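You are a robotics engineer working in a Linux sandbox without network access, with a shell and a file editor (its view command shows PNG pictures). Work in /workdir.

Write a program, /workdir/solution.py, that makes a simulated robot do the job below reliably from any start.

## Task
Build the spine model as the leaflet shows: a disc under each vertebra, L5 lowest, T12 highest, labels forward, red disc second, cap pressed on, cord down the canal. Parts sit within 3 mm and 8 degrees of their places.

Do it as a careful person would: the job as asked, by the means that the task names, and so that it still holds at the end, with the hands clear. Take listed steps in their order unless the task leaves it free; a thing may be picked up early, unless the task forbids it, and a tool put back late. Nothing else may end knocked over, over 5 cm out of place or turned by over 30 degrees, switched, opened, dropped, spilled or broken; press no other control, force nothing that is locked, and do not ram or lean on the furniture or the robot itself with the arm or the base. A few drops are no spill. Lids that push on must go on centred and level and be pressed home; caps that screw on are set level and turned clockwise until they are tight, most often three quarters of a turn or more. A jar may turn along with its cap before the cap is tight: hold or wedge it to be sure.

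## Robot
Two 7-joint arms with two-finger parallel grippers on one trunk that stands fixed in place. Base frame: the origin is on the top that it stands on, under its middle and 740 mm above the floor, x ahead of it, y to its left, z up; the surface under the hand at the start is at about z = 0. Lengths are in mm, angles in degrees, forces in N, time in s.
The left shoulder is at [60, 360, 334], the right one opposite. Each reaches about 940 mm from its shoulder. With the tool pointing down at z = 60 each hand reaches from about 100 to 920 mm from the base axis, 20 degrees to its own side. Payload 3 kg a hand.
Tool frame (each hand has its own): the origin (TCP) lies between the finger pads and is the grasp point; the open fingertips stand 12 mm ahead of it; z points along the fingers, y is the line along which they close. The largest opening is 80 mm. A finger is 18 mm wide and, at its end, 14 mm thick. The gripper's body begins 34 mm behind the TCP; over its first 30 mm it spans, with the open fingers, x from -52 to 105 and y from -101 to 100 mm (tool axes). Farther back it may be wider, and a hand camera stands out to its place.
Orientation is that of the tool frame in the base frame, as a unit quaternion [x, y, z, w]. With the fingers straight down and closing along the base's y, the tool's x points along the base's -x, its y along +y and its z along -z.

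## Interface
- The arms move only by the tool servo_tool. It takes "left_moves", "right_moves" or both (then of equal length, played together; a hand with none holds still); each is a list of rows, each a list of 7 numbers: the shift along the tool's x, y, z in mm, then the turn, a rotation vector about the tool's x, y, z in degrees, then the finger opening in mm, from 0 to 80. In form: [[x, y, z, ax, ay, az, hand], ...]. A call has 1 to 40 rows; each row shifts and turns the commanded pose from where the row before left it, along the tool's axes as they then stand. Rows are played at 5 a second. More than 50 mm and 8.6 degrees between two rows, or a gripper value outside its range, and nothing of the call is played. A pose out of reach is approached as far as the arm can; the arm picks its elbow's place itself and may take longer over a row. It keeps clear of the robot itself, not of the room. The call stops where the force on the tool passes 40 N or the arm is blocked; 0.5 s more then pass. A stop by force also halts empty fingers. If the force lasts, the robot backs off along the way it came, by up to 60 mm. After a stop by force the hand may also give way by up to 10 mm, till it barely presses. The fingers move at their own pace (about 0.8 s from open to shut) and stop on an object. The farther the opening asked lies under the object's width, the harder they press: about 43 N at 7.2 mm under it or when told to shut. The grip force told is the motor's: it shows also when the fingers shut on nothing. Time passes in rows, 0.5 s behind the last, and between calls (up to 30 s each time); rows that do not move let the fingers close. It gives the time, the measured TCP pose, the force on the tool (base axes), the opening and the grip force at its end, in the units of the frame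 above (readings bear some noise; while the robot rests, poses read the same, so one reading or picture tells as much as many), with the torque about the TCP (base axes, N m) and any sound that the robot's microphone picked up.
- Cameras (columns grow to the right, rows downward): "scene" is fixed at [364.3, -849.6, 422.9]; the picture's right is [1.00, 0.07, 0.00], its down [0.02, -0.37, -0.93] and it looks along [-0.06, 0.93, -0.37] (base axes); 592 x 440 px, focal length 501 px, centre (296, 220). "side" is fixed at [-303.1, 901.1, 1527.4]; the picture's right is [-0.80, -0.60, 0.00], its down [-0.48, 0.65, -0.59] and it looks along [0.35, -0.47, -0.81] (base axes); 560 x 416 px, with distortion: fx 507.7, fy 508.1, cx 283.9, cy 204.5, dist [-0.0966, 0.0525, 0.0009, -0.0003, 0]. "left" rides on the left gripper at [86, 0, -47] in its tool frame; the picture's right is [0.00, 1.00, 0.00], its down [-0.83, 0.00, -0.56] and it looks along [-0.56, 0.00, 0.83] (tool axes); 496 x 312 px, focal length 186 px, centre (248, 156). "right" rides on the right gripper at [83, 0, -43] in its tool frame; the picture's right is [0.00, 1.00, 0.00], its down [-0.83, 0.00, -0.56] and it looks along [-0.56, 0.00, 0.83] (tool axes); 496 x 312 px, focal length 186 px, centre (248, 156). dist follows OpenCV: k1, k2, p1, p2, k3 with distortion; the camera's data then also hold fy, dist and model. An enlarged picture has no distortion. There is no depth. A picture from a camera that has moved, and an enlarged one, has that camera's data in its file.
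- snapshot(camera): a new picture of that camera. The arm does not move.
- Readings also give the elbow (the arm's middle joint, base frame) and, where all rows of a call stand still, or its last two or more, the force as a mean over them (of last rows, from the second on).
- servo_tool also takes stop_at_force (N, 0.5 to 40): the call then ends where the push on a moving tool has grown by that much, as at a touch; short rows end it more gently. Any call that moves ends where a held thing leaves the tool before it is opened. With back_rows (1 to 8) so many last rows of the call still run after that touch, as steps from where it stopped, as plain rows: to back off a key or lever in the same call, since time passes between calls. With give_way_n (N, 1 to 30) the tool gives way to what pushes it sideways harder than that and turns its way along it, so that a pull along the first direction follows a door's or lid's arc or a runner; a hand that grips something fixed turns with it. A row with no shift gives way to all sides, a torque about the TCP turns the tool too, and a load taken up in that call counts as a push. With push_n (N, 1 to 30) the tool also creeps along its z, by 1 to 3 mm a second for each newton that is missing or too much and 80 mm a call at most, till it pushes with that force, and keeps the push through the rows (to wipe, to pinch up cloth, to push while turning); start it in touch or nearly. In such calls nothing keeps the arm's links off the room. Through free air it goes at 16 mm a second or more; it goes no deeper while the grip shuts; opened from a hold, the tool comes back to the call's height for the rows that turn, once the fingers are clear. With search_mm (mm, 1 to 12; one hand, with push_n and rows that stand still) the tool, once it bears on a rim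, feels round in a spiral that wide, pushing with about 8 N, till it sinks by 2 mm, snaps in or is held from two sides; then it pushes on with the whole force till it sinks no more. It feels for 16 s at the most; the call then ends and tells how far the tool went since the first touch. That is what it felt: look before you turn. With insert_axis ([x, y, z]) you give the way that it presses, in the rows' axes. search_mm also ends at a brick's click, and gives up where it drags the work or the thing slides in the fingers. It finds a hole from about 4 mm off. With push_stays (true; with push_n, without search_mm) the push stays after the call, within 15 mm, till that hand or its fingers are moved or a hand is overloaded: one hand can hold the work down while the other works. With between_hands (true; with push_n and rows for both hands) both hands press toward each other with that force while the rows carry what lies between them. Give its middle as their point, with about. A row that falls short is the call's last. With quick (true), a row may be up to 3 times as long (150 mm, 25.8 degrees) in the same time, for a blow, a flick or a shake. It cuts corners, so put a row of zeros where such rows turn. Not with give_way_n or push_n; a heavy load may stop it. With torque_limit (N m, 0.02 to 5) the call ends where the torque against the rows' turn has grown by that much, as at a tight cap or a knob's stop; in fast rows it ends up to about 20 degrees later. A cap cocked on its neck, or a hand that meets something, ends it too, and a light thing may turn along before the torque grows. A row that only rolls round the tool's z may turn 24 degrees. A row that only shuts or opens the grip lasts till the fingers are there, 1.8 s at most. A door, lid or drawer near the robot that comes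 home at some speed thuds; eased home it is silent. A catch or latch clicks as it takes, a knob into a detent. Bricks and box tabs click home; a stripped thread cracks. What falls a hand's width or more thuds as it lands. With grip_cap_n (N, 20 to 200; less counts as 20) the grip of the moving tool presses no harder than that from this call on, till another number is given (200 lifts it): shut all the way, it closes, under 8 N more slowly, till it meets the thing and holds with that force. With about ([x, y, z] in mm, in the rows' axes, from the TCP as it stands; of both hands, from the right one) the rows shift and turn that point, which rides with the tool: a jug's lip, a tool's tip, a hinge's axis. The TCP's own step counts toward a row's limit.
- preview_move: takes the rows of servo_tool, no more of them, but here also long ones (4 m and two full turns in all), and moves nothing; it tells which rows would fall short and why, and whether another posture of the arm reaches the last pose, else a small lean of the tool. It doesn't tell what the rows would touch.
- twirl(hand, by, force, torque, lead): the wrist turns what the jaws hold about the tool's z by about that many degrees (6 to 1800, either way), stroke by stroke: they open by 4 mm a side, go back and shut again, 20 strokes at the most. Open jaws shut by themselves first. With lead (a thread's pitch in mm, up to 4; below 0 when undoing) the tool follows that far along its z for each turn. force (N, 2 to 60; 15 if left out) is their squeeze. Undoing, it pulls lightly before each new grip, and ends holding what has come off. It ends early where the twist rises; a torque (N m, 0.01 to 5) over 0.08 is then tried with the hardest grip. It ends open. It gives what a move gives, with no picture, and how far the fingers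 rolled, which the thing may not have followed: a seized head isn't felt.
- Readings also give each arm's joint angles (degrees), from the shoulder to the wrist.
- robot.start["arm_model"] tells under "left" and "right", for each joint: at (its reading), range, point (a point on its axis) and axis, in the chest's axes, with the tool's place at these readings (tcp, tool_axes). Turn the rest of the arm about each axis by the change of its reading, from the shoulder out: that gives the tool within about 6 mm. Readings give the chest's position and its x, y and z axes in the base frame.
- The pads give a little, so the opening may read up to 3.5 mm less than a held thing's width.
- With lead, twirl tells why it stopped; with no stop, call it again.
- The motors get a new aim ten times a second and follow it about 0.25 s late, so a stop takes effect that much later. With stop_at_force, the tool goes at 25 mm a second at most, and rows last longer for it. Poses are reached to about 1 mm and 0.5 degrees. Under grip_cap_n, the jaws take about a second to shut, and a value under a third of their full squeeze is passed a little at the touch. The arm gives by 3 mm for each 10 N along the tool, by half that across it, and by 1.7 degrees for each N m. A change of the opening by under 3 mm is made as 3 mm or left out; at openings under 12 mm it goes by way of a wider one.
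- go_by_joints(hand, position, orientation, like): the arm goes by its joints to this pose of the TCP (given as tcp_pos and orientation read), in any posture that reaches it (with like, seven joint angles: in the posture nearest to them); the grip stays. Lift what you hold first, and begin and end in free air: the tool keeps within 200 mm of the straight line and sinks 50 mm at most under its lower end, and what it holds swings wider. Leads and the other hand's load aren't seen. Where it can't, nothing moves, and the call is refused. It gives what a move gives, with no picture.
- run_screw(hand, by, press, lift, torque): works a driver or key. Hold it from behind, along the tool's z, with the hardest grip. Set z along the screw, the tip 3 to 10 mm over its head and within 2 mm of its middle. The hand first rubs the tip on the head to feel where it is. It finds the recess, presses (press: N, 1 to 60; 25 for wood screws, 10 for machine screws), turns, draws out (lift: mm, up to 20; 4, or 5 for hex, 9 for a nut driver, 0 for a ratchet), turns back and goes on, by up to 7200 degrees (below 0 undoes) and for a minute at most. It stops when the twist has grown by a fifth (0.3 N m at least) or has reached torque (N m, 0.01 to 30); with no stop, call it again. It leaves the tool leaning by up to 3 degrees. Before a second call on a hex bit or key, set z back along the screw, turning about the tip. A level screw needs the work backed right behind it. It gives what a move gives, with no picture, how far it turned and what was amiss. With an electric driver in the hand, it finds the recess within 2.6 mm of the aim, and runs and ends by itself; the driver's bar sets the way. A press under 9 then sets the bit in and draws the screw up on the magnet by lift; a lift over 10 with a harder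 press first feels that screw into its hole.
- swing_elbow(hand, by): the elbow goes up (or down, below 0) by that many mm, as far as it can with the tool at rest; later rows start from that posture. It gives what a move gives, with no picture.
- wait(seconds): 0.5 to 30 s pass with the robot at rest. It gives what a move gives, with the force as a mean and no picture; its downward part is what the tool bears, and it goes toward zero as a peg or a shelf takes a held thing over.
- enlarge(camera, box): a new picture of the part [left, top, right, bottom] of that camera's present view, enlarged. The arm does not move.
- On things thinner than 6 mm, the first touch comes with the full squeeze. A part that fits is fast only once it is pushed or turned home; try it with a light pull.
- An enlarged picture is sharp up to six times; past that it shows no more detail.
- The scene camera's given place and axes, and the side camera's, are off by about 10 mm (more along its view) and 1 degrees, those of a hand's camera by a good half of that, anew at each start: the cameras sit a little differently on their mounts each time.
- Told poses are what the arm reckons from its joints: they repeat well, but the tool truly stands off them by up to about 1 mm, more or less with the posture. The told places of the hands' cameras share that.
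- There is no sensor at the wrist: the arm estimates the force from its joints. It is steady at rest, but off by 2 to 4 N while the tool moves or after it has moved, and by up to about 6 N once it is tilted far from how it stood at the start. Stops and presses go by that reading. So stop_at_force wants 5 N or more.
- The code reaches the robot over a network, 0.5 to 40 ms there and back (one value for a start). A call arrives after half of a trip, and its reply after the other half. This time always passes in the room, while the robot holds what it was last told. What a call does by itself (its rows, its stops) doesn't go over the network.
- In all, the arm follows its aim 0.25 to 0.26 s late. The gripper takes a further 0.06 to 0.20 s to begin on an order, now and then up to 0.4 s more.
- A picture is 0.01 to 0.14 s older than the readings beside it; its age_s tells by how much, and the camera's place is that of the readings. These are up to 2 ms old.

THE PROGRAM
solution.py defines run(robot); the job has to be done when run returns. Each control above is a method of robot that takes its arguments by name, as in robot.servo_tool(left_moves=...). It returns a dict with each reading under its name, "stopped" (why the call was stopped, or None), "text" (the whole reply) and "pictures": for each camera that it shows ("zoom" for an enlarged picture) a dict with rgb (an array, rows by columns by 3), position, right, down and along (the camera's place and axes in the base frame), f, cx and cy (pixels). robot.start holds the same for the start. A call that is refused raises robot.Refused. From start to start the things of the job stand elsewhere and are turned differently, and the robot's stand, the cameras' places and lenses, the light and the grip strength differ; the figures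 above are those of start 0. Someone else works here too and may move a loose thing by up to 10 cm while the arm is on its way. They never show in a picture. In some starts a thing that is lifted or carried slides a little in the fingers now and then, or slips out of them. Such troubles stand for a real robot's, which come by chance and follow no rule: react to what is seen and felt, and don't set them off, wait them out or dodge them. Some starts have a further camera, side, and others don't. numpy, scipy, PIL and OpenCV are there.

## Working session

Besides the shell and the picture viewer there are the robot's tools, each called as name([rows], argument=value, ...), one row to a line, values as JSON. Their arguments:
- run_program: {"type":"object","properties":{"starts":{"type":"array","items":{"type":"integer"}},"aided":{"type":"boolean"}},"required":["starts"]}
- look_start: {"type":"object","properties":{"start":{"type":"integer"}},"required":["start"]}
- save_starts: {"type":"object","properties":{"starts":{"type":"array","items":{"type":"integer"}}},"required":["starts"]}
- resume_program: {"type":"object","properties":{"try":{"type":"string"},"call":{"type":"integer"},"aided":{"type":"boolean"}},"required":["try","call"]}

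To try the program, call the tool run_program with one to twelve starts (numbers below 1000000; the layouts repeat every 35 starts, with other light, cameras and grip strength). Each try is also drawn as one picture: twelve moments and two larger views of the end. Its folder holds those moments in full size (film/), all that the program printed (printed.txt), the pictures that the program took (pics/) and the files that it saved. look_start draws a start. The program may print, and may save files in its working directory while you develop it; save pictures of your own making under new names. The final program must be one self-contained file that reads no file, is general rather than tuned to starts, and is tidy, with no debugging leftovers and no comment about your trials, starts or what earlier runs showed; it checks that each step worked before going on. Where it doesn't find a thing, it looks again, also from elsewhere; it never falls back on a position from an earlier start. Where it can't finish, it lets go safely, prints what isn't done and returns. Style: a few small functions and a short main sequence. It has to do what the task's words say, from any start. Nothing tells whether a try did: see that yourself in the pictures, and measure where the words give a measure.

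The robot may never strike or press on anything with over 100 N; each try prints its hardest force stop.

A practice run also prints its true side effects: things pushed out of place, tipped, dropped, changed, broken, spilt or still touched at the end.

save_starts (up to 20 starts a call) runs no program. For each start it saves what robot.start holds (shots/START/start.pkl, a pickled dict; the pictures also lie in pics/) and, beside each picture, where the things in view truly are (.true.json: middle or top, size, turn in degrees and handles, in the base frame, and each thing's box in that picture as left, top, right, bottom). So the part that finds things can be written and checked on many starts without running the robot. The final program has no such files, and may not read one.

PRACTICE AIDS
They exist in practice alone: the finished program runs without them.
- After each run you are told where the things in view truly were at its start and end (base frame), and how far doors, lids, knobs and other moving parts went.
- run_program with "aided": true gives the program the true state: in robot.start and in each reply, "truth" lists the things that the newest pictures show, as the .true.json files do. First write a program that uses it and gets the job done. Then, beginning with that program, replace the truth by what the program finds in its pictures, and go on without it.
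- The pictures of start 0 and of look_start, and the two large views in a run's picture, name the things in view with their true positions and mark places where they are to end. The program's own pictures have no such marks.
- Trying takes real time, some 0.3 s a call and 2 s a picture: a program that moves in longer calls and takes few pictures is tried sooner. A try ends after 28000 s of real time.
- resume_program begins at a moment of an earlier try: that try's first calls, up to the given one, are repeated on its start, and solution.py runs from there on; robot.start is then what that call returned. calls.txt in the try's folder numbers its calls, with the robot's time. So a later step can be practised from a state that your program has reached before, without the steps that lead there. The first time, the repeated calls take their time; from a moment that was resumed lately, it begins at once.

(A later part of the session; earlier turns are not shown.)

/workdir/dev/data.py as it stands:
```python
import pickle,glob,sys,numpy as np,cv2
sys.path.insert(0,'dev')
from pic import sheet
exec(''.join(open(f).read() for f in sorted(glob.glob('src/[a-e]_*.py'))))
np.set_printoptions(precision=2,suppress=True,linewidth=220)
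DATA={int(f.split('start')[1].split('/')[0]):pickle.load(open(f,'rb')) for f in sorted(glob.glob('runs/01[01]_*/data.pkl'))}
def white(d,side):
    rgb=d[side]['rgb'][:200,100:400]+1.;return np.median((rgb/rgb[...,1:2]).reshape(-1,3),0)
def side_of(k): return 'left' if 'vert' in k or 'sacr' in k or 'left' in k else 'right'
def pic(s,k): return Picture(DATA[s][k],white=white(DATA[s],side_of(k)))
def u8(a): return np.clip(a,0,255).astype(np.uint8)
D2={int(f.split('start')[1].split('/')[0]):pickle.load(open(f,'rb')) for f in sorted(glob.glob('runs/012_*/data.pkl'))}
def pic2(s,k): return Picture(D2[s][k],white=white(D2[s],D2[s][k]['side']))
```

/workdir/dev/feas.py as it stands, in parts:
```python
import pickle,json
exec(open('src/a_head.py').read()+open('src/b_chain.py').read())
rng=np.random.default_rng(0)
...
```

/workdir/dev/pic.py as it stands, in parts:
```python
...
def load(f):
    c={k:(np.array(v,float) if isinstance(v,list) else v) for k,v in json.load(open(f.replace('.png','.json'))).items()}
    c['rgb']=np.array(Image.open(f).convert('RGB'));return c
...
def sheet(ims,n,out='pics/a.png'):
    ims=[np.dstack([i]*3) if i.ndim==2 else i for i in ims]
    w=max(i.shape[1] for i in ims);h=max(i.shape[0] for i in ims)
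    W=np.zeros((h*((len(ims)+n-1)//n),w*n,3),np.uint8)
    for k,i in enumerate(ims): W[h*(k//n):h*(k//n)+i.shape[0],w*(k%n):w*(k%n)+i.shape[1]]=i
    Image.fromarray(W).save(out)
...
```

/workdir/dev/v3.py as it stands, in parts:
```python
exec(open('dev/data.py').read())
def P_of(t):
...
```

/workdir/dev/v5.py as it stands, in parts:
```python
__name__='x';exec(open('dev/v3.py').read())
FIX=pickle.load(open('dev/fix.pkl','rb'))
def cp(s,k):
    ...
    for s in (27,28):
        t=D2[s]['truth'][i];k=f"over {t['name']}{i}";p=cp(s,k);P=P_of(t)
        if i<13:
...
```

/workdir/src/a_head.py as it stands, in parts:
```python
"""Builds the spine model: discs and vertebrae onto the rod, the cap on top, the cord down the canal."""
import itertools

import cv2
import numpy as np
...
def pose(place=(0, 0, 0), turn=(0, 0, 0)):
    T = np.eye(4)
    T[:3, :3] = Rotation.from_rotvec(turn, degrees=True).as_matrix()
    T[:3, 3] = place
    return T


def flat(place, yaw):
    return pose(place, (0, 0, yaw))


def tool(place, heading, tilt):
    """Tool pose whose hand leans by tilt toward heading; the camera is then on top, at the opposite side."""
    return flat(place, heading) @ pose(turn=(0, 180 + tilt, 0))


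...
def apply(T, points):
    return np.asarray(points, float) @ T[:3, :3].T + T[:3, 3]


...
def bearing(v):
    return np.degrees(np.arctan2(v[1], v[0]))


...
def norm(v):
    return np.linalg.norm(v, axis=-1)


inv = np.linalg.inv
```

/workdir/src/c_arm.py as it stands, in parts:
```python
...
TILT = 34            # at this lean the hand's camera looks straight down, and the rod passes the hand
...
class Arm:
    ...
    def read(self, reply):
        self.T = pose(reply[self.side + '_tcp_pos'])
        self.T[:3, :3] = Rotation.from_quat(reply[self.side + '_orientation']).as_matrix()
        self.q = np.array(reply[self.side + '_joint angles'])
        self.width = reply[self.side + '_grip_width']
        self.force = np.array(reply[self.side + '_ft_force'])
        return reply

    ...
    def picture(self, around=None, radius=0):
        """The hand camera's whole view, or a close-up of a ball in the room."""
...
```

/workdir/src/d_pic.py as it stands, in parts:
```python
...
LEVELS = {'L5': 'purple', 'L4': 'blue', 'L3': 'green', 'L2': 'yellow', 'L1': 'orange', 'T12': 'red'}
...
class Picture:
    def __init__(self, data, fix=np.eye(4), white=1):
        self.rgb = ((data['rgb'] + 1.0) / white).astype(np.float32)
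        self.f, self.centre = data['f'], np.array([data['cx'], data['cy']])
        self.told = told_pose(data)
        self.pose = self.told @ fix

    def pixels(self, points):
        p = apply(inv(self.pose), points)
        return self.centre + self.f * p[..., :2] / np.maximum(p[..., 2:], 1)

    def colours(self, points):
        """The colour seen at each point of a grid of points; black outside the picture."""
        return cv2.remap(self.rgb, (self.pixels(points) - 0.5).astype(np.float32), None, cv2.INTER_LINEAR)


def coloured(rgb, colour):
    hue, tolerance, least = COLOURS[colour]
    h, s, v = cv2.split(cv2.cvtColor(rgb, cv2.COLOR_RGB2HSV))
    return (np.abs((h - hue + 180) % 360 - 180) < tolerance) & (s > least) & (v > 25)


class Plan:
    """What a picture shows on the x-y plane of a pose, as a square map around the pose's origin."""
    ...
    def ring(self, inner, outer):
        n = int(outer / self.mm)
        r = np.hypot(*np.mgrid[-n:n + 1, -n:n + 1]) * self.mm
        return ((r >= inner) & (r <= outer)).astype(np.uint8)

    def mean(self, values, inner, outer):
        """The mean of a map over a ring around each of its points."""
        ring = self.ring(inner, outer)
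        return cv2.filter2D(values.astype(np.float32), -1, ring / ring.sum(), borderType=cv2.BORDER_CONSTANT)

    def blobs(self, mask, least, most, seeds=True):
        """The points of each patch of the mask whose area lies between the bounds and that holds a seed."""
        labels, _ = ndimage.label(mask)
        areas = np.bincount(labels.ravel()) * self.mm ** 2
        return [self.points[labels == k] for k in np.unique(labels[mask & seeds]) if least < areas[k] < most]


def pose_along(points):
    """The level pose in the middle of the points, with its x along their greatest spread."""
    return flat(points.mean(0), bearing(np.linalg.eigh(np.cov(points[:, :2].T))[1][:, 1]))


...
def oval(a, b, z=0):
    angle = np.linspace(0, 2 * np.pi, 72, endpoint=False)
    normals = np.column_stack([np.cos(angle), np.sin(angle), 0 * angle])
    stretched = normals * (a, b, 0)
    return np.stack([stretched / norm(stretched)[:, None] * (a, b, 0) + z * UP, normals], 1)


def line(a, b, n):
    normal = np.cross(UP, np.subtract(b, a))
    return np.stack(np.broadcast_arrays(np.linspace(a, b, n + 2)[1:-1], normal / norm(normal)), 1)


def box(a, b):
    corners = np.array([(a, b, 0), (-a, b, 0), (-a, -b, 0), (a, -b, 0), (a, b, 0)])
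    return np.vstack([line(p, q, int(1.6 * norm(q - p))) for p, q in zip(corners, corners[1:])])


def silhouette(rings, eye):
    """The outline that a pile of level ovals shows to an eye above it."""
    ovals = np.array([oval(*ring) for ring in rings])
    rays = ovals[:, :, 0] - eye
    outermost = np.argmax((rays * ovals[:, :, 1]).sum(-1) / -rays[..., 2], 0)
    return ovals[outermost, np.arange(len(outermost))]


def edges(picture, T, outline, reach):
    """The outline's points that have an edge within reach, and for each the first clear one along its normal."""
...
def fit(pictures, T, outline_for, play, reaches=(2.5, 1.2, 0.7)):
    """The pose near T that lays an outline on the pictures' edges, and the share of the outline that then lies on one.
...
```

View /workdir/pics/a.png

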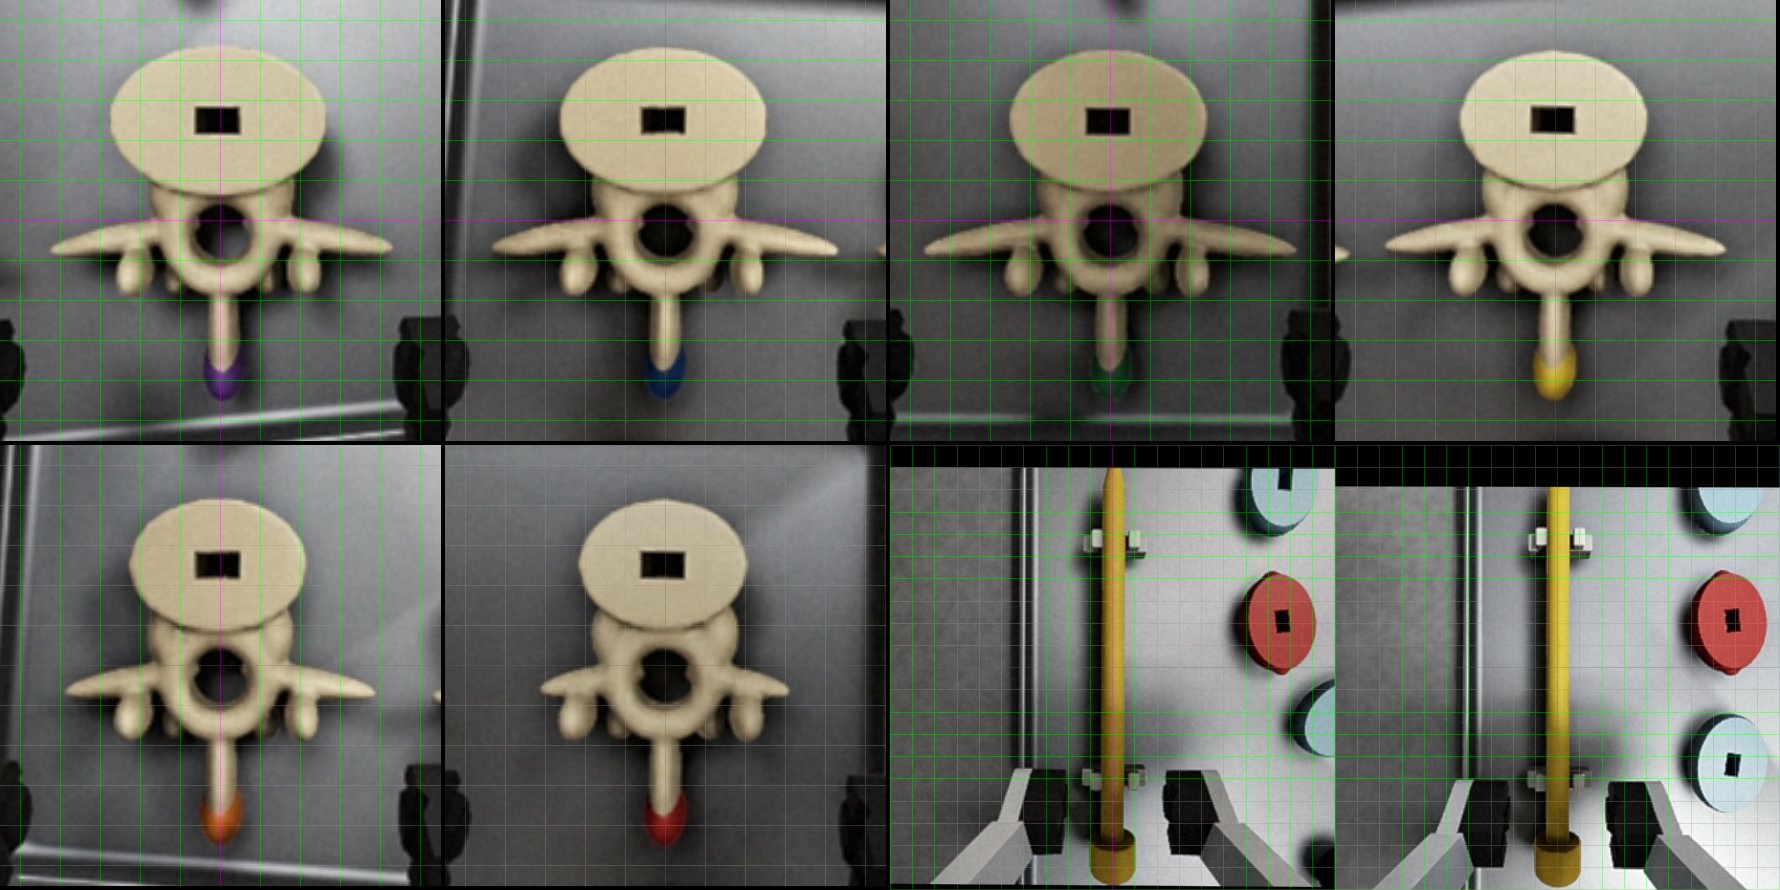

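```bash
cd /workdir && python - <<'E'
s=open('src/d_pic.py').read()
s=s.replace("self.rgb = ((data['rgb'] + 1.0) / white).astype(np.float32)","self.rgb = np.minimum((data['rgb'] + 1.0) / white, 256 / np.max(white)).astype(np.float32)")
s=s.replace('''    def blobs(self''','''    def busy(self):
        """Where something stands or an edge runs: anything but a plain grey surface."""
        shade = ndimage.gaussian_filter(np.log(self.value + 30), 1)
        steep = cv2.morphologyEx(shade, cv2.MORPH_GRADIENT, np.ones((3, 3))) > 0.2
        return steep | (np.ptp(self.rgb, axis=2) > 10 + 0.12 * self.value) | (self.value < 0.3 * np.median(self.value))

    def blobs(self''')
s=s.replace('''def silhouette(''','''def inward(outline):
    return outline * [[1], [-1]]


def silhouette(''')
open('src/d_pic.py','w').write(s)
s=open('src/a_head.py').read()
s=s.replace("import itertools\n","import itertools\nfrom collections import namedtuple\n")
open('src/a_head.py','w').write(s)
E
cat > src/e_parts.py <<'E'
# ---------------------------------------------------------------- the parts

HOLE, ROD, STRIP = box(5.2, 3.2), box(4.5, 2.5), box(64, 9)
STRIP_PLACE = np.array([0, -43, 12])       # the middle of the colour strip, from the rod's foot
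SACRUM_TOP, CANAL_Y = 100, 27.5

# The tool's pose in the part's frame, the part's width there, how unwelcome the grasp is, and whether it serves at the rod.
Grasp = namedtuple('Grasp', 'pose width cost mounts')


def pinch(corner, heading, tilt):
    """The tool's pose with the lowest edge of the fingertips at the given place."""
    return tool(corner, heading, tilt) @ pose((9 * min(1, tilt / 20), 0, -12))


def grid(xs, ys, z):
    return np.stack(np.broadcast_arrays(*np.meshgrid(xs, ys), z), -1)


def holes(picture, around, half, z):
    """Rough poses of the small dark oblongs that lie in a bright face."""
    plan = Plan(picture, pose((*around[:2], z)), half, 0.7)
    value = cv2.blur(plan.value, (3, 3))
    dark = plan.value < 0.7 * cv2.morphologyEx(value, cv2.MORPH_CLOSE, plan.ring(0, 5))
    framed = plan.mean(value, 0, 2.5) < 0.75 * cv2.erode(value, plan.ring(8, 11))
    return [pose_along(blob) for blob in plan.blobs(dark, 20, 100, framed)]


class Disc:
    """A part's frame lies in the middle of its top; x runs along its hole, y to the spine's back."""
    side, height, radius, turns = 'right', 10, 30, (0, 180)
    rings = [(21.8, 15.7, 0), (23, 16.5, -5), (21.8, 15.7, -10)]

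    def __init__(self, name, colour):
        self.name, self.colour = name, colour
        self.grasps = []
        for heading, skew, tilt in itertools.product((90, 270, 0, 180), (0, -22, 22), (TILT, 47, 15)):
            turned = flat((0, 0, 0), heading + skew)
            self.grasps.append(Grasp(turned @ pinch((2, 0, -8.3), 0, tilt), 2 * norm(turned[:2, 1] * self.rings[1][:2]),
                                     abs(skew) / 7 + (tilt != TILT), tilt == TILT))

    def spot(self, picture, around, half):
        return [T for T in holes(picture, around, half, 13) if self.has_colour(picture, T)]

    def has_colour(self, picture, T):
        return coloured(picture.colours(apply(T, oval(14, 11)[None, :, 0])), self.colour).mean() > 0.5

    def face(self, eye):
        return np.vstack([oval(*self.rings[0]), HOLE])

    def outline(self, eye):
        return np.vstack([silhouette(self.rings, eye), HOLE])


class Vertebra(Disc):
    side, height, radius, turns = 'left', 24, 32, (0,)

    def __init__(self, name, colour):
        self.name, self.colour = name, colour
        level = list(LEVELS).index(name)
        a, b = 25.5 - 1.17 * level, 17.65 - 0.51 * level
        self.rings = [(a, b, 0), (a, b, -self.height)]
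        self.grasps = []
        for heading, tilt in itertools.product((90, 270), (TILT, 45, 17, 0)):
            cost = abs(tilt - TILT) / 17 + 2 * (tilt > TILT)
            self.grasps += [Grasp(tool((0, 0, -1), heading, tilt), 2 * a, cost, tilt in (TILT, 17)),
                            Grasp(tool((0, 58, -1), heading, tilt), 9, cost + 1, False)]

    def spot(self, picture, around, half):
        found = []
        for hole, flip in itertools.product(holes(picture, around, half, 28), (0, 180)):
            points = apply(hole @ flat((0, 0, 0), flip), grid(np.arange(-18, 19), np.arange(55, 75), -8))
            tip = points[coloured(picture.colours(points), self.colour)]
            if len(tip) > 25:
                T = flat(hole[:3, 3], bearing(tip.mean(0) - hole[:3, 3]) - 90)
                arch = picture.colours(apply(T, grid((-12, -10, 10, 12), (22, 26, 30), -5)))
                found += [T] * bool(coloured(arch, 'cream').mean() > 0.5)
        return found

    def has_colour(self, picture, T):
        return coloured(picture.colours(apply(T, grid(np.arange(-9, 10), np.arange(58, 72), -8))), self.colour).sum() > 20

    def outline(self, eye):
        return np.vstack([silhouette(self.rings, eye), self.face(eye)])


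class Cap:
    name, side, height, radius, turns = 'the cap', 'right', 24, 26, range(0, 360, 45)
    rings = [(11.5, 11.5, 0), (13.4, 13.4, -2), (13.4, 13.4, -24)]
    grasps = [Grasp(pinch((2, 0, -12), heading, tilt), 27, tilt != TILT, tilt == TILT)
              for heading, tilt in itertools.product(range(0, 360, 20), (TILT, 47, 15))]

    def spot(self, picture, around, half):
        plan = Plan(picture, pose((*around[:2], 26)), half, 1)
        core, rim, outside = (plan.mean(plan.value, *ring) for ring in ((0, 9), (10, 13), (17, 30)))
        contrast = (np.maximum(core, rim) + 10) / (outside + 10)
        plain = plan.mean(np.ptp(plan.rgb, axis=2), 0, 13) < 8 + 0.1 * core
        seen = plan.mean(plan.value == 0, 0, 16) < 0.01
        darkest = (contrast == ndimage.minimum_filter(contrast, 25)) & (contrast < 0.65) & plain & seen
        fits = [fit([picture], pose(p), self.face, (5, 5, 1, 0.1, 0.1, 0.1), (6, 3, 1.5)) for p in plan.points[darkest]]
        return [pose(T[:3, 3]) for T, share in sorted(fits, key=lambda f: -f[1]) if share > 0.45]

    def face(self, eye):
        return inward(silhouette(self.rings, eye))

    outline = face


class Cord:
    """Its frame lies at its tip, and y runs to its head."""
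    name, side, height, radius, turns = 'the cord', 'right', 0, 105, range(0, 360, 45)
    length, shaft = 186, 168
    grasps = [Grasp(tool((0, 118, 4), 90, tilt), 10, abs(tilt - TILT) / 10, True) for tilt in (TILT, 45, 20)]

    def spot(self, picture, around, half):
        plan = Plan(picture, pose((*around[:2], 18)), half + 90, 1)
        found = []
        for blob in plan.blobs(coloured(plan.rgb, 'yellow'), 1400, 3000):
            T = pose_along(blob) @ flat((0, 0, 0), 90)
            y = apply(inv(T), blob)[:, 1]
            if y.max() > -y.min():
                T, y = T @ flat((0, 0, 0), 180), -y
            found += [T @ pose((0, (y.max() + y.min() - self.length) / 2, 0))] * bool(abs(np.ptp(y) - self.length) < 18)
        return found

    def face(self, eye):
        return np.vstack([line((-4.8, 18, 0), (-4.8, 160, 0), 50), line((4.8, 160, 0), (4.8, 18, 0), 50)])

    def outline(self, eye):
        return np.vstack([line((-4.8, 18, 0), (-4.8, 98, 0), 50), line((4.8, 98, 0), (4.8, 18, 0), 50)])


def spot_stand(picture, around, half):
    """The pose of the rod's foot, told from the colour strip on the stand's base, or None."""
    plan = Plan(picture, pose((*around[:2], STRIP_PLACE[2])), half + 80, 2)
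    shares = [np.sqrt(np.abs(plan.mean(coloured(plan.rgb, colour), 0, 10))) for colour in LEVELS.values()]
    best, strip = 2.2, None
    for yaw in range(0, 360, 3):
        steps = np.outer(2.5 - np.arange(6), flat((0, 0, 0), yaw)[1::-1, 0]) * 21.3 / plan.mm
        score = sum(np.roll(share, step, (0, 1)) for share, step in zip(shares, steps.round().astype(int)))
        if score.max() > best:
            best, strip = score.max(), flat(plan.points.reshape(-1, 3)[score.argmax()], yaw)
    if strip is not None:
        strip = fit([picture], strip, lambda eye: STRIP, (5, 5, 0.01, 0.001, 0.001, 5), (5, 3, 1.5))[0]
        return flat(apply(strip, -STRIP_PLACE) * (1, 1, 0), bearing(strip[:, 0]))


def spot_leaflet(picture, middle):
    """The x of the leaflet's lower edge, or None."""
    plan = Plan(picture, pose((450, middle + 300, 0)), 250, 3)
    paper = cv2.morphologyEx((plan.mean(coloured(plan.rgb, 'cream'), 0, 9) > 0.5).astype(np.uint8),
                             cv2.MORPH_OPEN, np.ones((40, 3)))
    return plan.points[paper > 0, 0].min() if paper.any() else None


E
cat > dev/v6.py <<'E'
exec(open('dev/data.py').read())
import time
FIX=pickle.load(open('dev/fix.pkl','rb'))
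parts={'spinal disc':Disc('d','sky'),'bulging disc':Disc('r','red'),'end cap':Cap(),'spinal cord rod':Cord(),**{c+'-tipped vertebra':Vertebra(n,c) for n,c in LEVELS.items()}}
def P_of(t):
    c=t['centre']
    if 'vert' in t['name']: return flat((c[0],c[1],c[2]+8),t['yaw'])@pose((0,-26.5,0))
    if 'cord' in t['name']: return flat(c,t['yaw'])@pose((0,-93,0))
    return flat(c,t['yaw'])
ims=[]
for s,d in DATA.items():
    o=[]
    for i,t in enumerate(d['truth']):
        k=f"{t['name']}{i}"
        if k not in d: continue
        p=pic(s,k)
        for n,part in parts.items():
            if part.side!=side_of(k): continue
            F=part.spot(p,t['centre'],130)
            for T in F:
                if min(norm((T-P_of(u))[:2,3]) for u in d['truth'] if u['name']==n)>22: o.append(f'FALSE {n} in {k} {T[:2,3]}')
            if n==t['name']:
                G=[T for T in F if norm((T-P_of(t))[:2,3])<22]
                if not G: o.append('MISS '+k)
                elif 'cap' not in n:
                    m=180 if 'disc' in n else 360;e=(bearing(G[0][:,0])-t['yaw']+m/2)%m-m/2
                    if abs(e)>4: o.append(f'yaw {k} {e:.0f}')
    t=d['truth'][0];S=flat(np.array(t['centre'])*(1,1,0),t['yaw'])@pose((0,-10,0))
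    for k in d:
        if k.startswith('rod') or k in('left','right'):
            T=spot_stand(pic(s,k),(260,-50),150)
            if T is None or norm((T-S)[:2,3])>20 or abs(bearing((inv(S)@T)[:,0]))>2.5: o.append(f'stand {k} '+('-' if T is None else f'{(T-S)[:2,3]} {bearing((inv(S)@T)[:,0]):.0f}'))
    print(s,'leaf',spot_leaflet(pic(s,'left'),S[1,3]),o)
    pl=Plan(pic(s,'left'),pose((380,S[1,3]+200,0)),330,2.5);im=u8(pl.rgb);im[pl.busy(),2]=255;im[coloured(pl.rgb,'cream'),0]=255;ims.append(im)
    pl=Plan(pic(s,'right'),pose((380,S[1,3]-300,0)),330,2.5);im=u8(pl.rgb);im[pl.busy(),2]=255;ims.append(im)
sheet(ims,7)
for s in D2:
    p=pic2(s,'midzoom');p.pose=p.told@FIX[s,'left'];t=D2[s]['truth'][0];S=flat(np.array(t['centre'])*(1,1,0),t['yaw'])@pose((0,-10,0))
    t0=time.time();T=spot_stand(p,(260,-50),150);ol,e=edges(p,T@pose(STRIP_PLACE),STRIP,2.5)
    print(s,(inv(S)@T)[:2,3],bearing((inv(S)@T)[:,0]),[np.median(abs(e[abs(ol[:,1,i])>.5,i])) for i in (0,1)],time.time()-t0,spot_leaflet(pic2(s,'left'),S[1,3]))
E
rm pics/a.png; python dev/v6.py
```

```text
1 leaf 464.0 []
31 leaf 365.0 []
32 leaf 470.0 []
5 leaf 452.0 ['FALSE yellow-tipped vertebra in sacrum stand0 [182.15  22.75]', 'FALSE orange-tipped vertebra in sacrum stand0 [182.15  22.75]', 'yaw spinal disc1 -6', 'FALSE end cap in end cap14 [ 281.76 -367.34]', 'MISS end cap14', 'stand left -']
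6 leaf 428.0 ['stand right -']
8 leaf 470.0 ['stand left -']
13 leaf 425.0 ['FALSE end cap in end cap14 [ 288.33 -462.11]', 'MISS end cap14', 'stand right -', 'stand left [ -8.25 -11.47] -3']
16 leaf 623.0 ['FALSE end cap in end cap14 [ 266.45 -362.94]', 'MISS end cap14', 'stand right -', 'stand left -']
2 leaf None ['stand right -', 'stand left -']
27 leaf 470.0 ['stand right [-3.88  8.43] 5', 'stand left [  0.63 -14.85] -3']
34 leaf 476.0 ['yaw spinal disc11 -7', 'stand right [ 5.05 25.11] -1', 'stand left -']Traceback (most recent call last):
  File "/workdir/dev/v6.py", line 39, in <module>
    t0=time.time();T=spot_stand(p,(260,-50),150);ol,e=edges(p,T@pose(STRIP_PLACE),STRIP,2.5)
                                                              ~^~~~~~~~~~~~~~~~~~
ValueError: matmul: Input operand 0 does not have enough dimensions (has 0, gufunc core with signature (n?,k),(k,m?)->(n?,m?) requires 1)
```

View /workdir/pics/a.png

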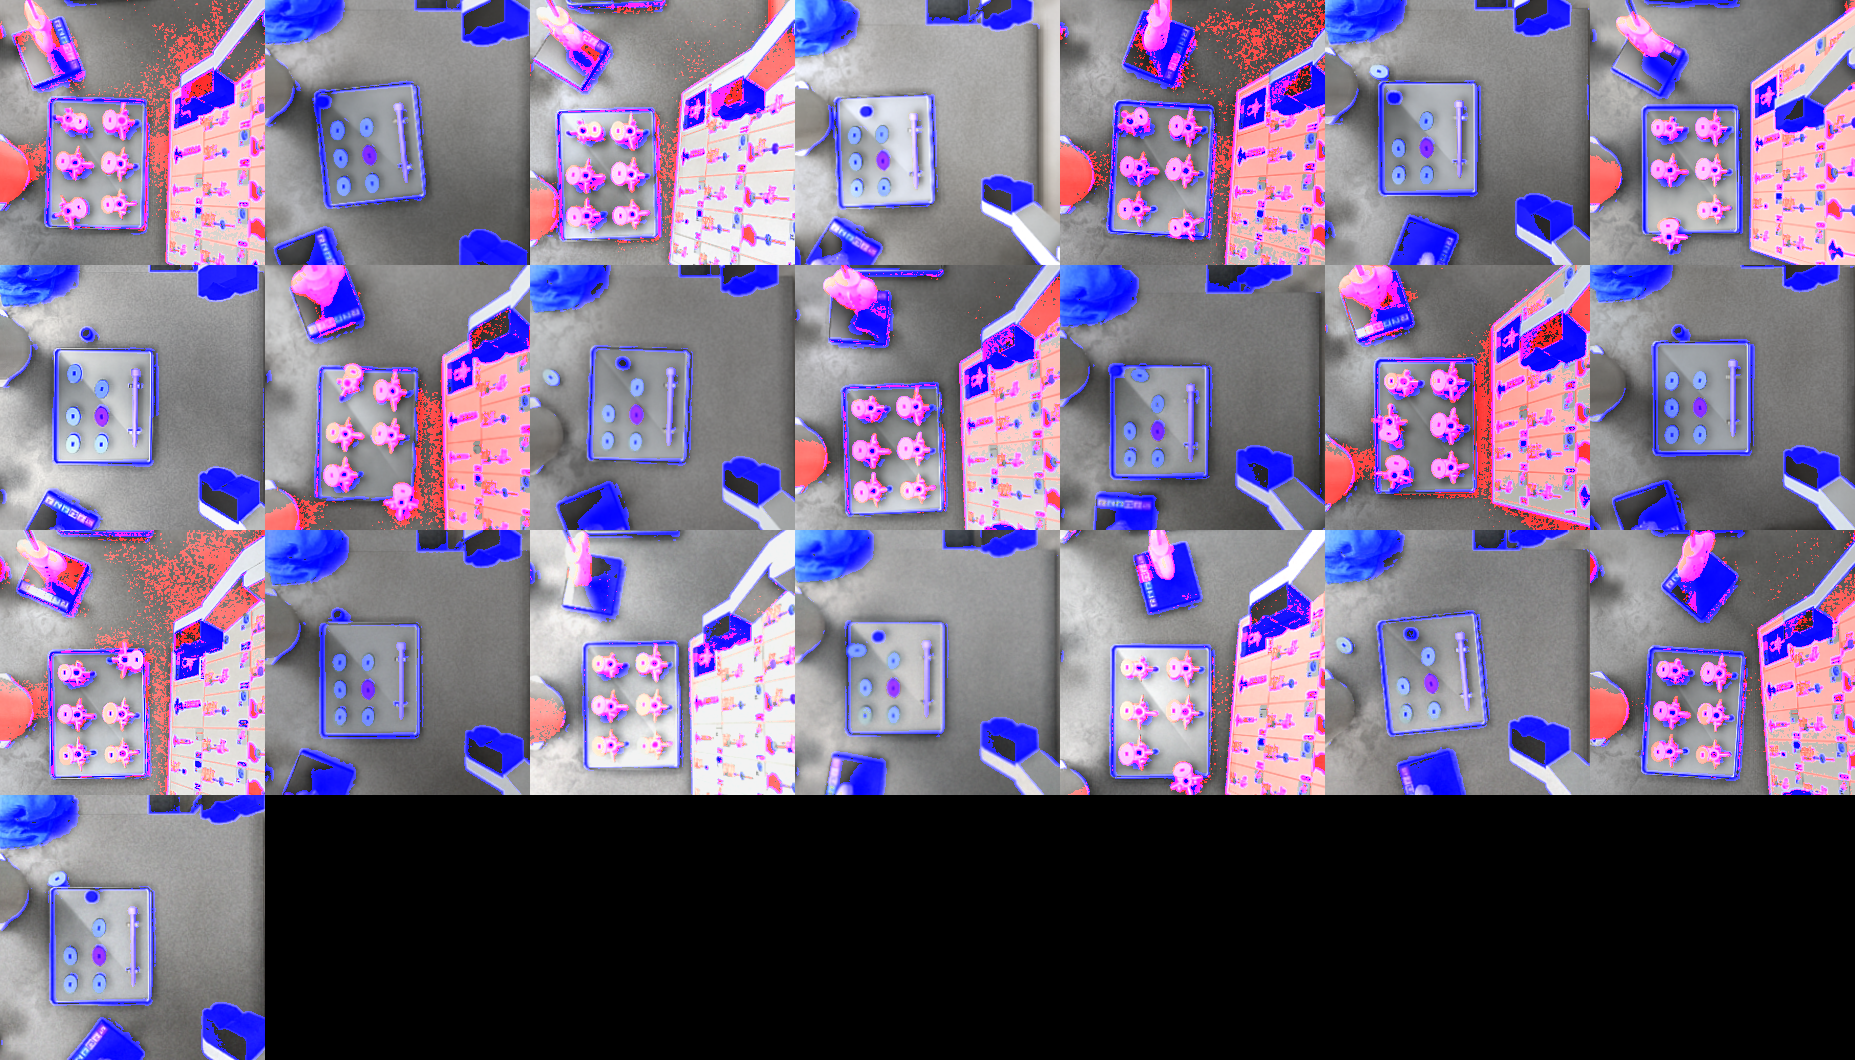

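```bash
cd /workdir && cat > dev/v2.py <<'E'
exec(open('dev/data.py').read())
ims=[DATA[s]['end cap14']['rgb'] for s in (5,13,16)]+[D2[s]['midzoom']['rgb'] for s in D2]
sheet(ims,3)
E
rm pics/a.png; python dev/v2.py
```

```text
(no output)
```

View /workdir/pics/a.png

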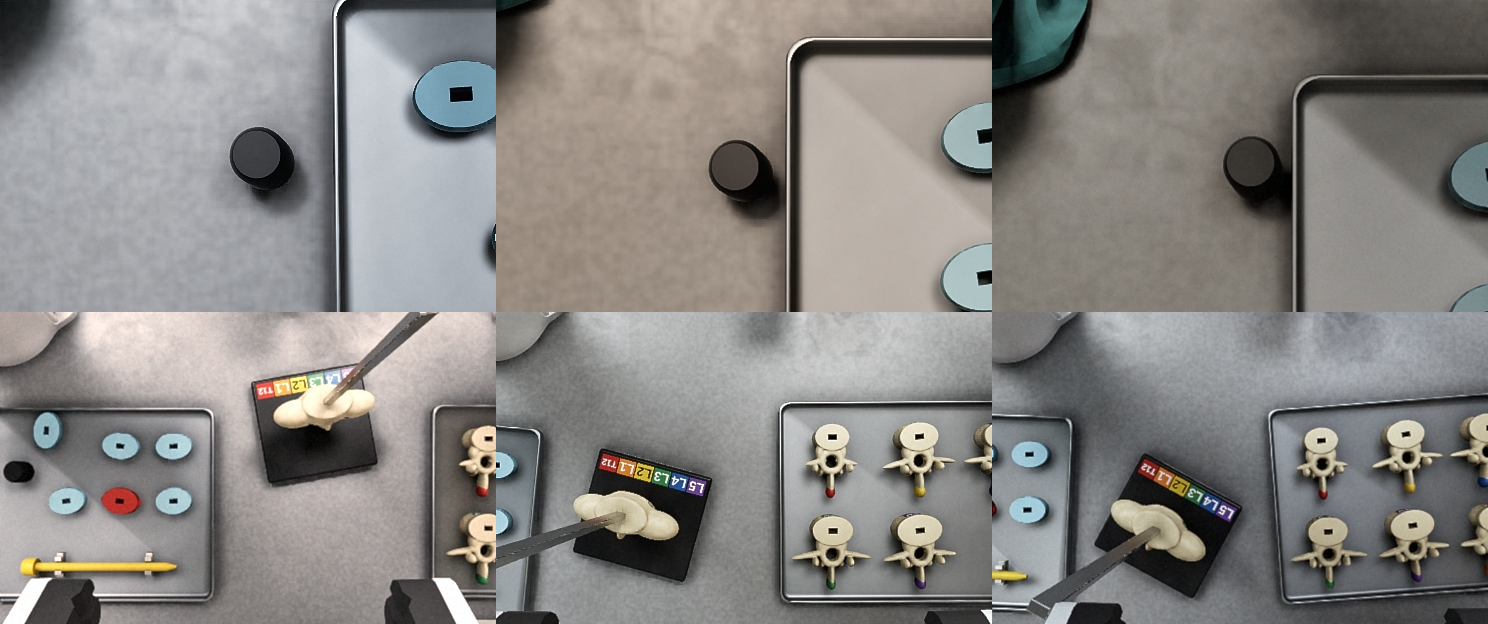

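```bash
cd /workdir && python - <<'E'
import re
s=open('src/d_pic.py').read()
s=s.replace("def coloured(rgb, colour):","def coloured(rgb, colour, pale=1):").replace("(s > least)","(s > least * pale)")
open('src/d_pic.py','w').write(s)
s=open('src/e_parts.py').read()
s=s.replace("plan.mean(coloured(plan.rgb, colour), 0, 10)","plan.mean(coloured(plan.rgb, colour, 0.6), 0, 10)")
a=s.index("        core, rim, outside =");b=s.index("    def face(self, eye):\n        return inward")
s=s[:a]+'''        shade = np.log(plan.value + 20)
        rim = plan.mean(shade, 14, 16) - plan.mean(shade, 11, 13)
        dark = plan.mean(shade, 0, 13) < plan.mean(shade, 20, 40) - 0.2
        grey = plan.mean((np.ptp(plan.rgb, axis=2) > 12 + 0.1 * plan.value) | (plan.value == 0), 0, 14) < 0.1
        return [pose(p) for p in plan.points[(rim == ndimage.maximum_filter(rim, 9)) & (rim > 0.15) & dark & grey]]

'''+s[b:]
a=s.index("def spot_leaflet")
s=s[:a]+'''def spot_leaflet(picture, middle):
    """The pose of the middle of the leaflet's lower edge: the sharpest long step from dark to bright behind the tray."""
    def step(T):
        shade = np.log(picture.colours(apply(T, grid((-14, -9, -4, 4, 9, 14), np.arange(-150, 150, 10), 0))).mean(2) + 30)
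        return np.quantile(shade[:, 3:].min(1) - shade[:, :3].max(1), 0.3)
    return max((flat((x, middle + 300, 0), yaw) for x in range(380, 540, 3) for yaw in range(-14, 15, 2)), key=step)


def see(part, picture, around, half):
    """Every part of this kind that the picture shows lying near a place, the surest first."""
    fits = [fit([picture], T, part.face, (4, 4, 1.5, 1, 1, 8), (4, 2, 1.5)) for T in part.spot(picture, around, half)]
    return [T for T, share in sorted(fits, key=lambda f: -f[1]) if share > part.share]


'''
s=s.replace("side, height, radius, turns = 'right', 10, 30, (0, 180)","side, height, radius, turns, share = 'right', 10, 30, (0, 180), 0.6")
s=s.replace("name, side, height, radius, turns = 'the cap', 'right', 24, 26, range(0, 360, 45)","name, side, height, radius, turns, share = 'the cap', 'right', 24, 26, range(0, 360, 45), 0.4")
s=s.replace("name, side, height, radius, turns = 'the cord', 'right', 0, 105, range(0, 360, 45)","name, side, height, radius, turns, share = 'the cord', 'right', 0, 105, range(0, 360, 45), 0.5")
open('src/e_parts.py','w').write(s)
s=open('dev/v6.py').read()
s=s.replace("F=part.spot(p,t['centre'],130)","F=see(part,p,t['centre'],130)")
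s=s.replace("spot_leaflet(pic(s,'left'),S[1,3]),o","(lambda T:(T[0,3],round(bearing(T[:,0]))))(spot_leaflet(pic(s,'left'),S[1,3])),o").replace("spot_leaflet(pic2(s,'left'),S[1,3])","spot_leaflet(pic2(s,'left'),S[1,3])[0,3]")
s=s.replace("                elif 'cap' not in n:","                elif 'cap' in n: o.append(f'cap {[(T-P_of(t))[:2,3].round() for T in G]}')\n                else:")
open('dev/v6.py','w').write(s)
E
python dev/v6.py
```

```text
1 leaf (np.float64(470.0), 2) ['FALSE end cap in spinal disc1 [ 244.49 -316.82]', 'FALSE end cap in spinal disc5 [ 256.18 -134.56]', 'cap [array([14., 14.]), array([12.,  5.])]']
31 leaf (np.float64(380.0), -2) ['FALSE end cap in spinal disc5 [ 160.6  -109.87]', 'FALSE end cap in spinal disc5 [ 198.27 -162.43]', 'cap [array([ 7., -3.])]']
32 leaf (np.float64(476.0), 4) ['FALSE end cap in spinal disc5 [ 216.71 -125.44]', 'cap [array([2., 0.])]']
5 leaf (np.float64(449.0), 0) ['FALSE end cap in spinal disc5 [ 237.82 -137.82]', 'cap [array([1., 5.])]', 'stand left [ 5.37 72.33] 0']
6 leaf (np.float64(497.0), 0) ['FALSE end cap in spinal disc5 [ 224.67 -331.84]', 'cap [array([1., 2.])]', 'stand right [ 15.01 -10.02] 19', 'stand left [  0.65 -21.2 ] -3']
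8 leaf (np.float64(467.0), -2) ['FALSE end cap in spinal disc1 [ 235.02 -355.45]', 'FALSE end cap in spinal disc5 [ 230.27 -167.6 ]', 'FALSE end cap in spinal cord rod13 [ 386.16 -308.1 ]', 'cap [array([10., -4.])]', 'stand left [17.32 10.06] -22']
13 leaf (np.float64(467.0), 0) ['FALSE end cap in spinal disc5 [ 237.39 -220.31]', 'cap [array([11., 10.])]', 'stand right [ 39.87 -28.48] 36', 'stand left [ -8.1  -11.54] -3']
16 leaf (np.float64(431.0), 2) ['FALSE end cap in spinal disc5 [ 233.49 -139.49]', 'FALSE end cap in end cap14 [ 275.4  -359.17]', 'cap [array([6., 7.])]', 'stand right [-3.45  2.54] -6', 'stand left [30.37 39.09] 1']
2 leaf (np.float64(446.0), -2) ['FALSE end cap in spinal disc5 [ 212.48 -129.26]', 'cap [array([-5., -0.])]', 'stand right [-8.44 11.58] 3', 'stand left -']
27 leaf (np.float64(479.0), 4) ['FALSE end cap in spinal disc5 [ 267.21 -386.1 ]', 'cap [array([-5., -1.])]']
34 leaf (np.float64(443.0), 4) ['FALSE end cap in spinal disc1 [ 226.36 -374.38]', 'FALSE end cap in spinal disc5 [ 223.46 -137.02]', 'cap [array([-4.,  5.]), array([4., 2.]), array([15.,  1.])]', 'stand right [-2.78 28.39] -0', 'stand left [ 5.67 26.69] 22']
2 [6.27 8.96] 2.3877952033194845 [np.float64(62.106474884008904), np.float64(9.92283713784935)] 0.08722591400146484 449.0
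27 [-0.71  2.14] 0.3595512530405852 [np.float64(64.8894573545399), np.float64(10.211565883631911)] 0.08204078674316406 479.0
28 [1.71 1.28] -0.3864006075804063 [np.float64(64.01063761220382), np.float64(8.469471875726397)] 0.07921695709228516 464.0
```

```bash
cd /workdir && cat > dev/v2.py <<'E'
exec(open('dev/data.py').read())
ims=[];c=Cap()
for s,k in ((16,'spinal disc5'),(5,'spinal disc5'),(2,'spinal disc5'),(16,'end cap14'),(34,'end cap14'),(1,'end cap14')):
    p=pic(s,k);t=DATA[s]['truth'][int(k[-2:]) if 'cap' in k else 5];im=u8(p.rgb).copy()
    for T in c.spot(p,t['centre'],130):
        T2,sh=fit([p],T,c.face,(4,4,1.5,1,1,8),(4,2,1.5));print(s,T[:2,3],T2[:3,3],round(sh,2))
        for u in p.pixels(apply(T2,c.face(apply(inv(T2),p.pose[:3,3]))[:,0])): cv2.circle(im,tuple(u.astype(int)),1,(0,255,0) if sh>.4 else (255,0,0))
    ims.append(im)
sheet(ims,3)
E
rm pics/a.png; python dev/v2.py
```

```text
16 [ 258. -165.] [ 259.39 -168.67   59.34] 0.26
16 [ 266. -154.] [ 266.56 -151.91   26.38] 0.17
16 [ 210. -104.] [ 233.49 -139.49  103.01] 0.46
5 [ 262. -208.] [ 262.52 -204.65   25.94] 0.19
5 [ 260. -147.] [ 258.39 -148.17   26.38] 0.15
5 [205. -93.] [ 237.82 -137.82  132.57] 0.44
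5 [255. -72.] [254.62 -75.02  26.37] 0.22
5 [263. -72.] [262.02 -72.86  26.64] 0.21
5 [272. -72.] [269.27 -82.93  25.72] 0.1
2 [ 255. -225.] [ 256.21 -222.79   26.96] 0.17
2 [ 200. -110.] [ 212.48 -129.26   66.46] 0.44
16 [ 237. -380.] [ 235.73 -380.69   27.92] 0.72
16 [ 246. -375.] [ 275.4  -359.17  181.14] 0.4
16 [ 223. -369.] [ 229.82 -365.67   85.55] 0.22
16 [ 256. -369.] [ 268.5  -362.15  123.88] 0.28
34 [ 281. -349.] [ 289.39 -344.35  102.82] 0.43
34 [ 291. -349.] [ 299.93 -345.49  113.67] 0.43
34 [ 281. -341.] [ 281.47 -341.19   31.71] 0.96
1 [ 215. -327.] [ 214.88 -330.72   26.13] 0.38
1 [ 197. -325.] [ 216.88 -319.84   96.82] 0.51
1 [ 205. -314.] [ 219.13 -311.15  100.82] 0.65
```

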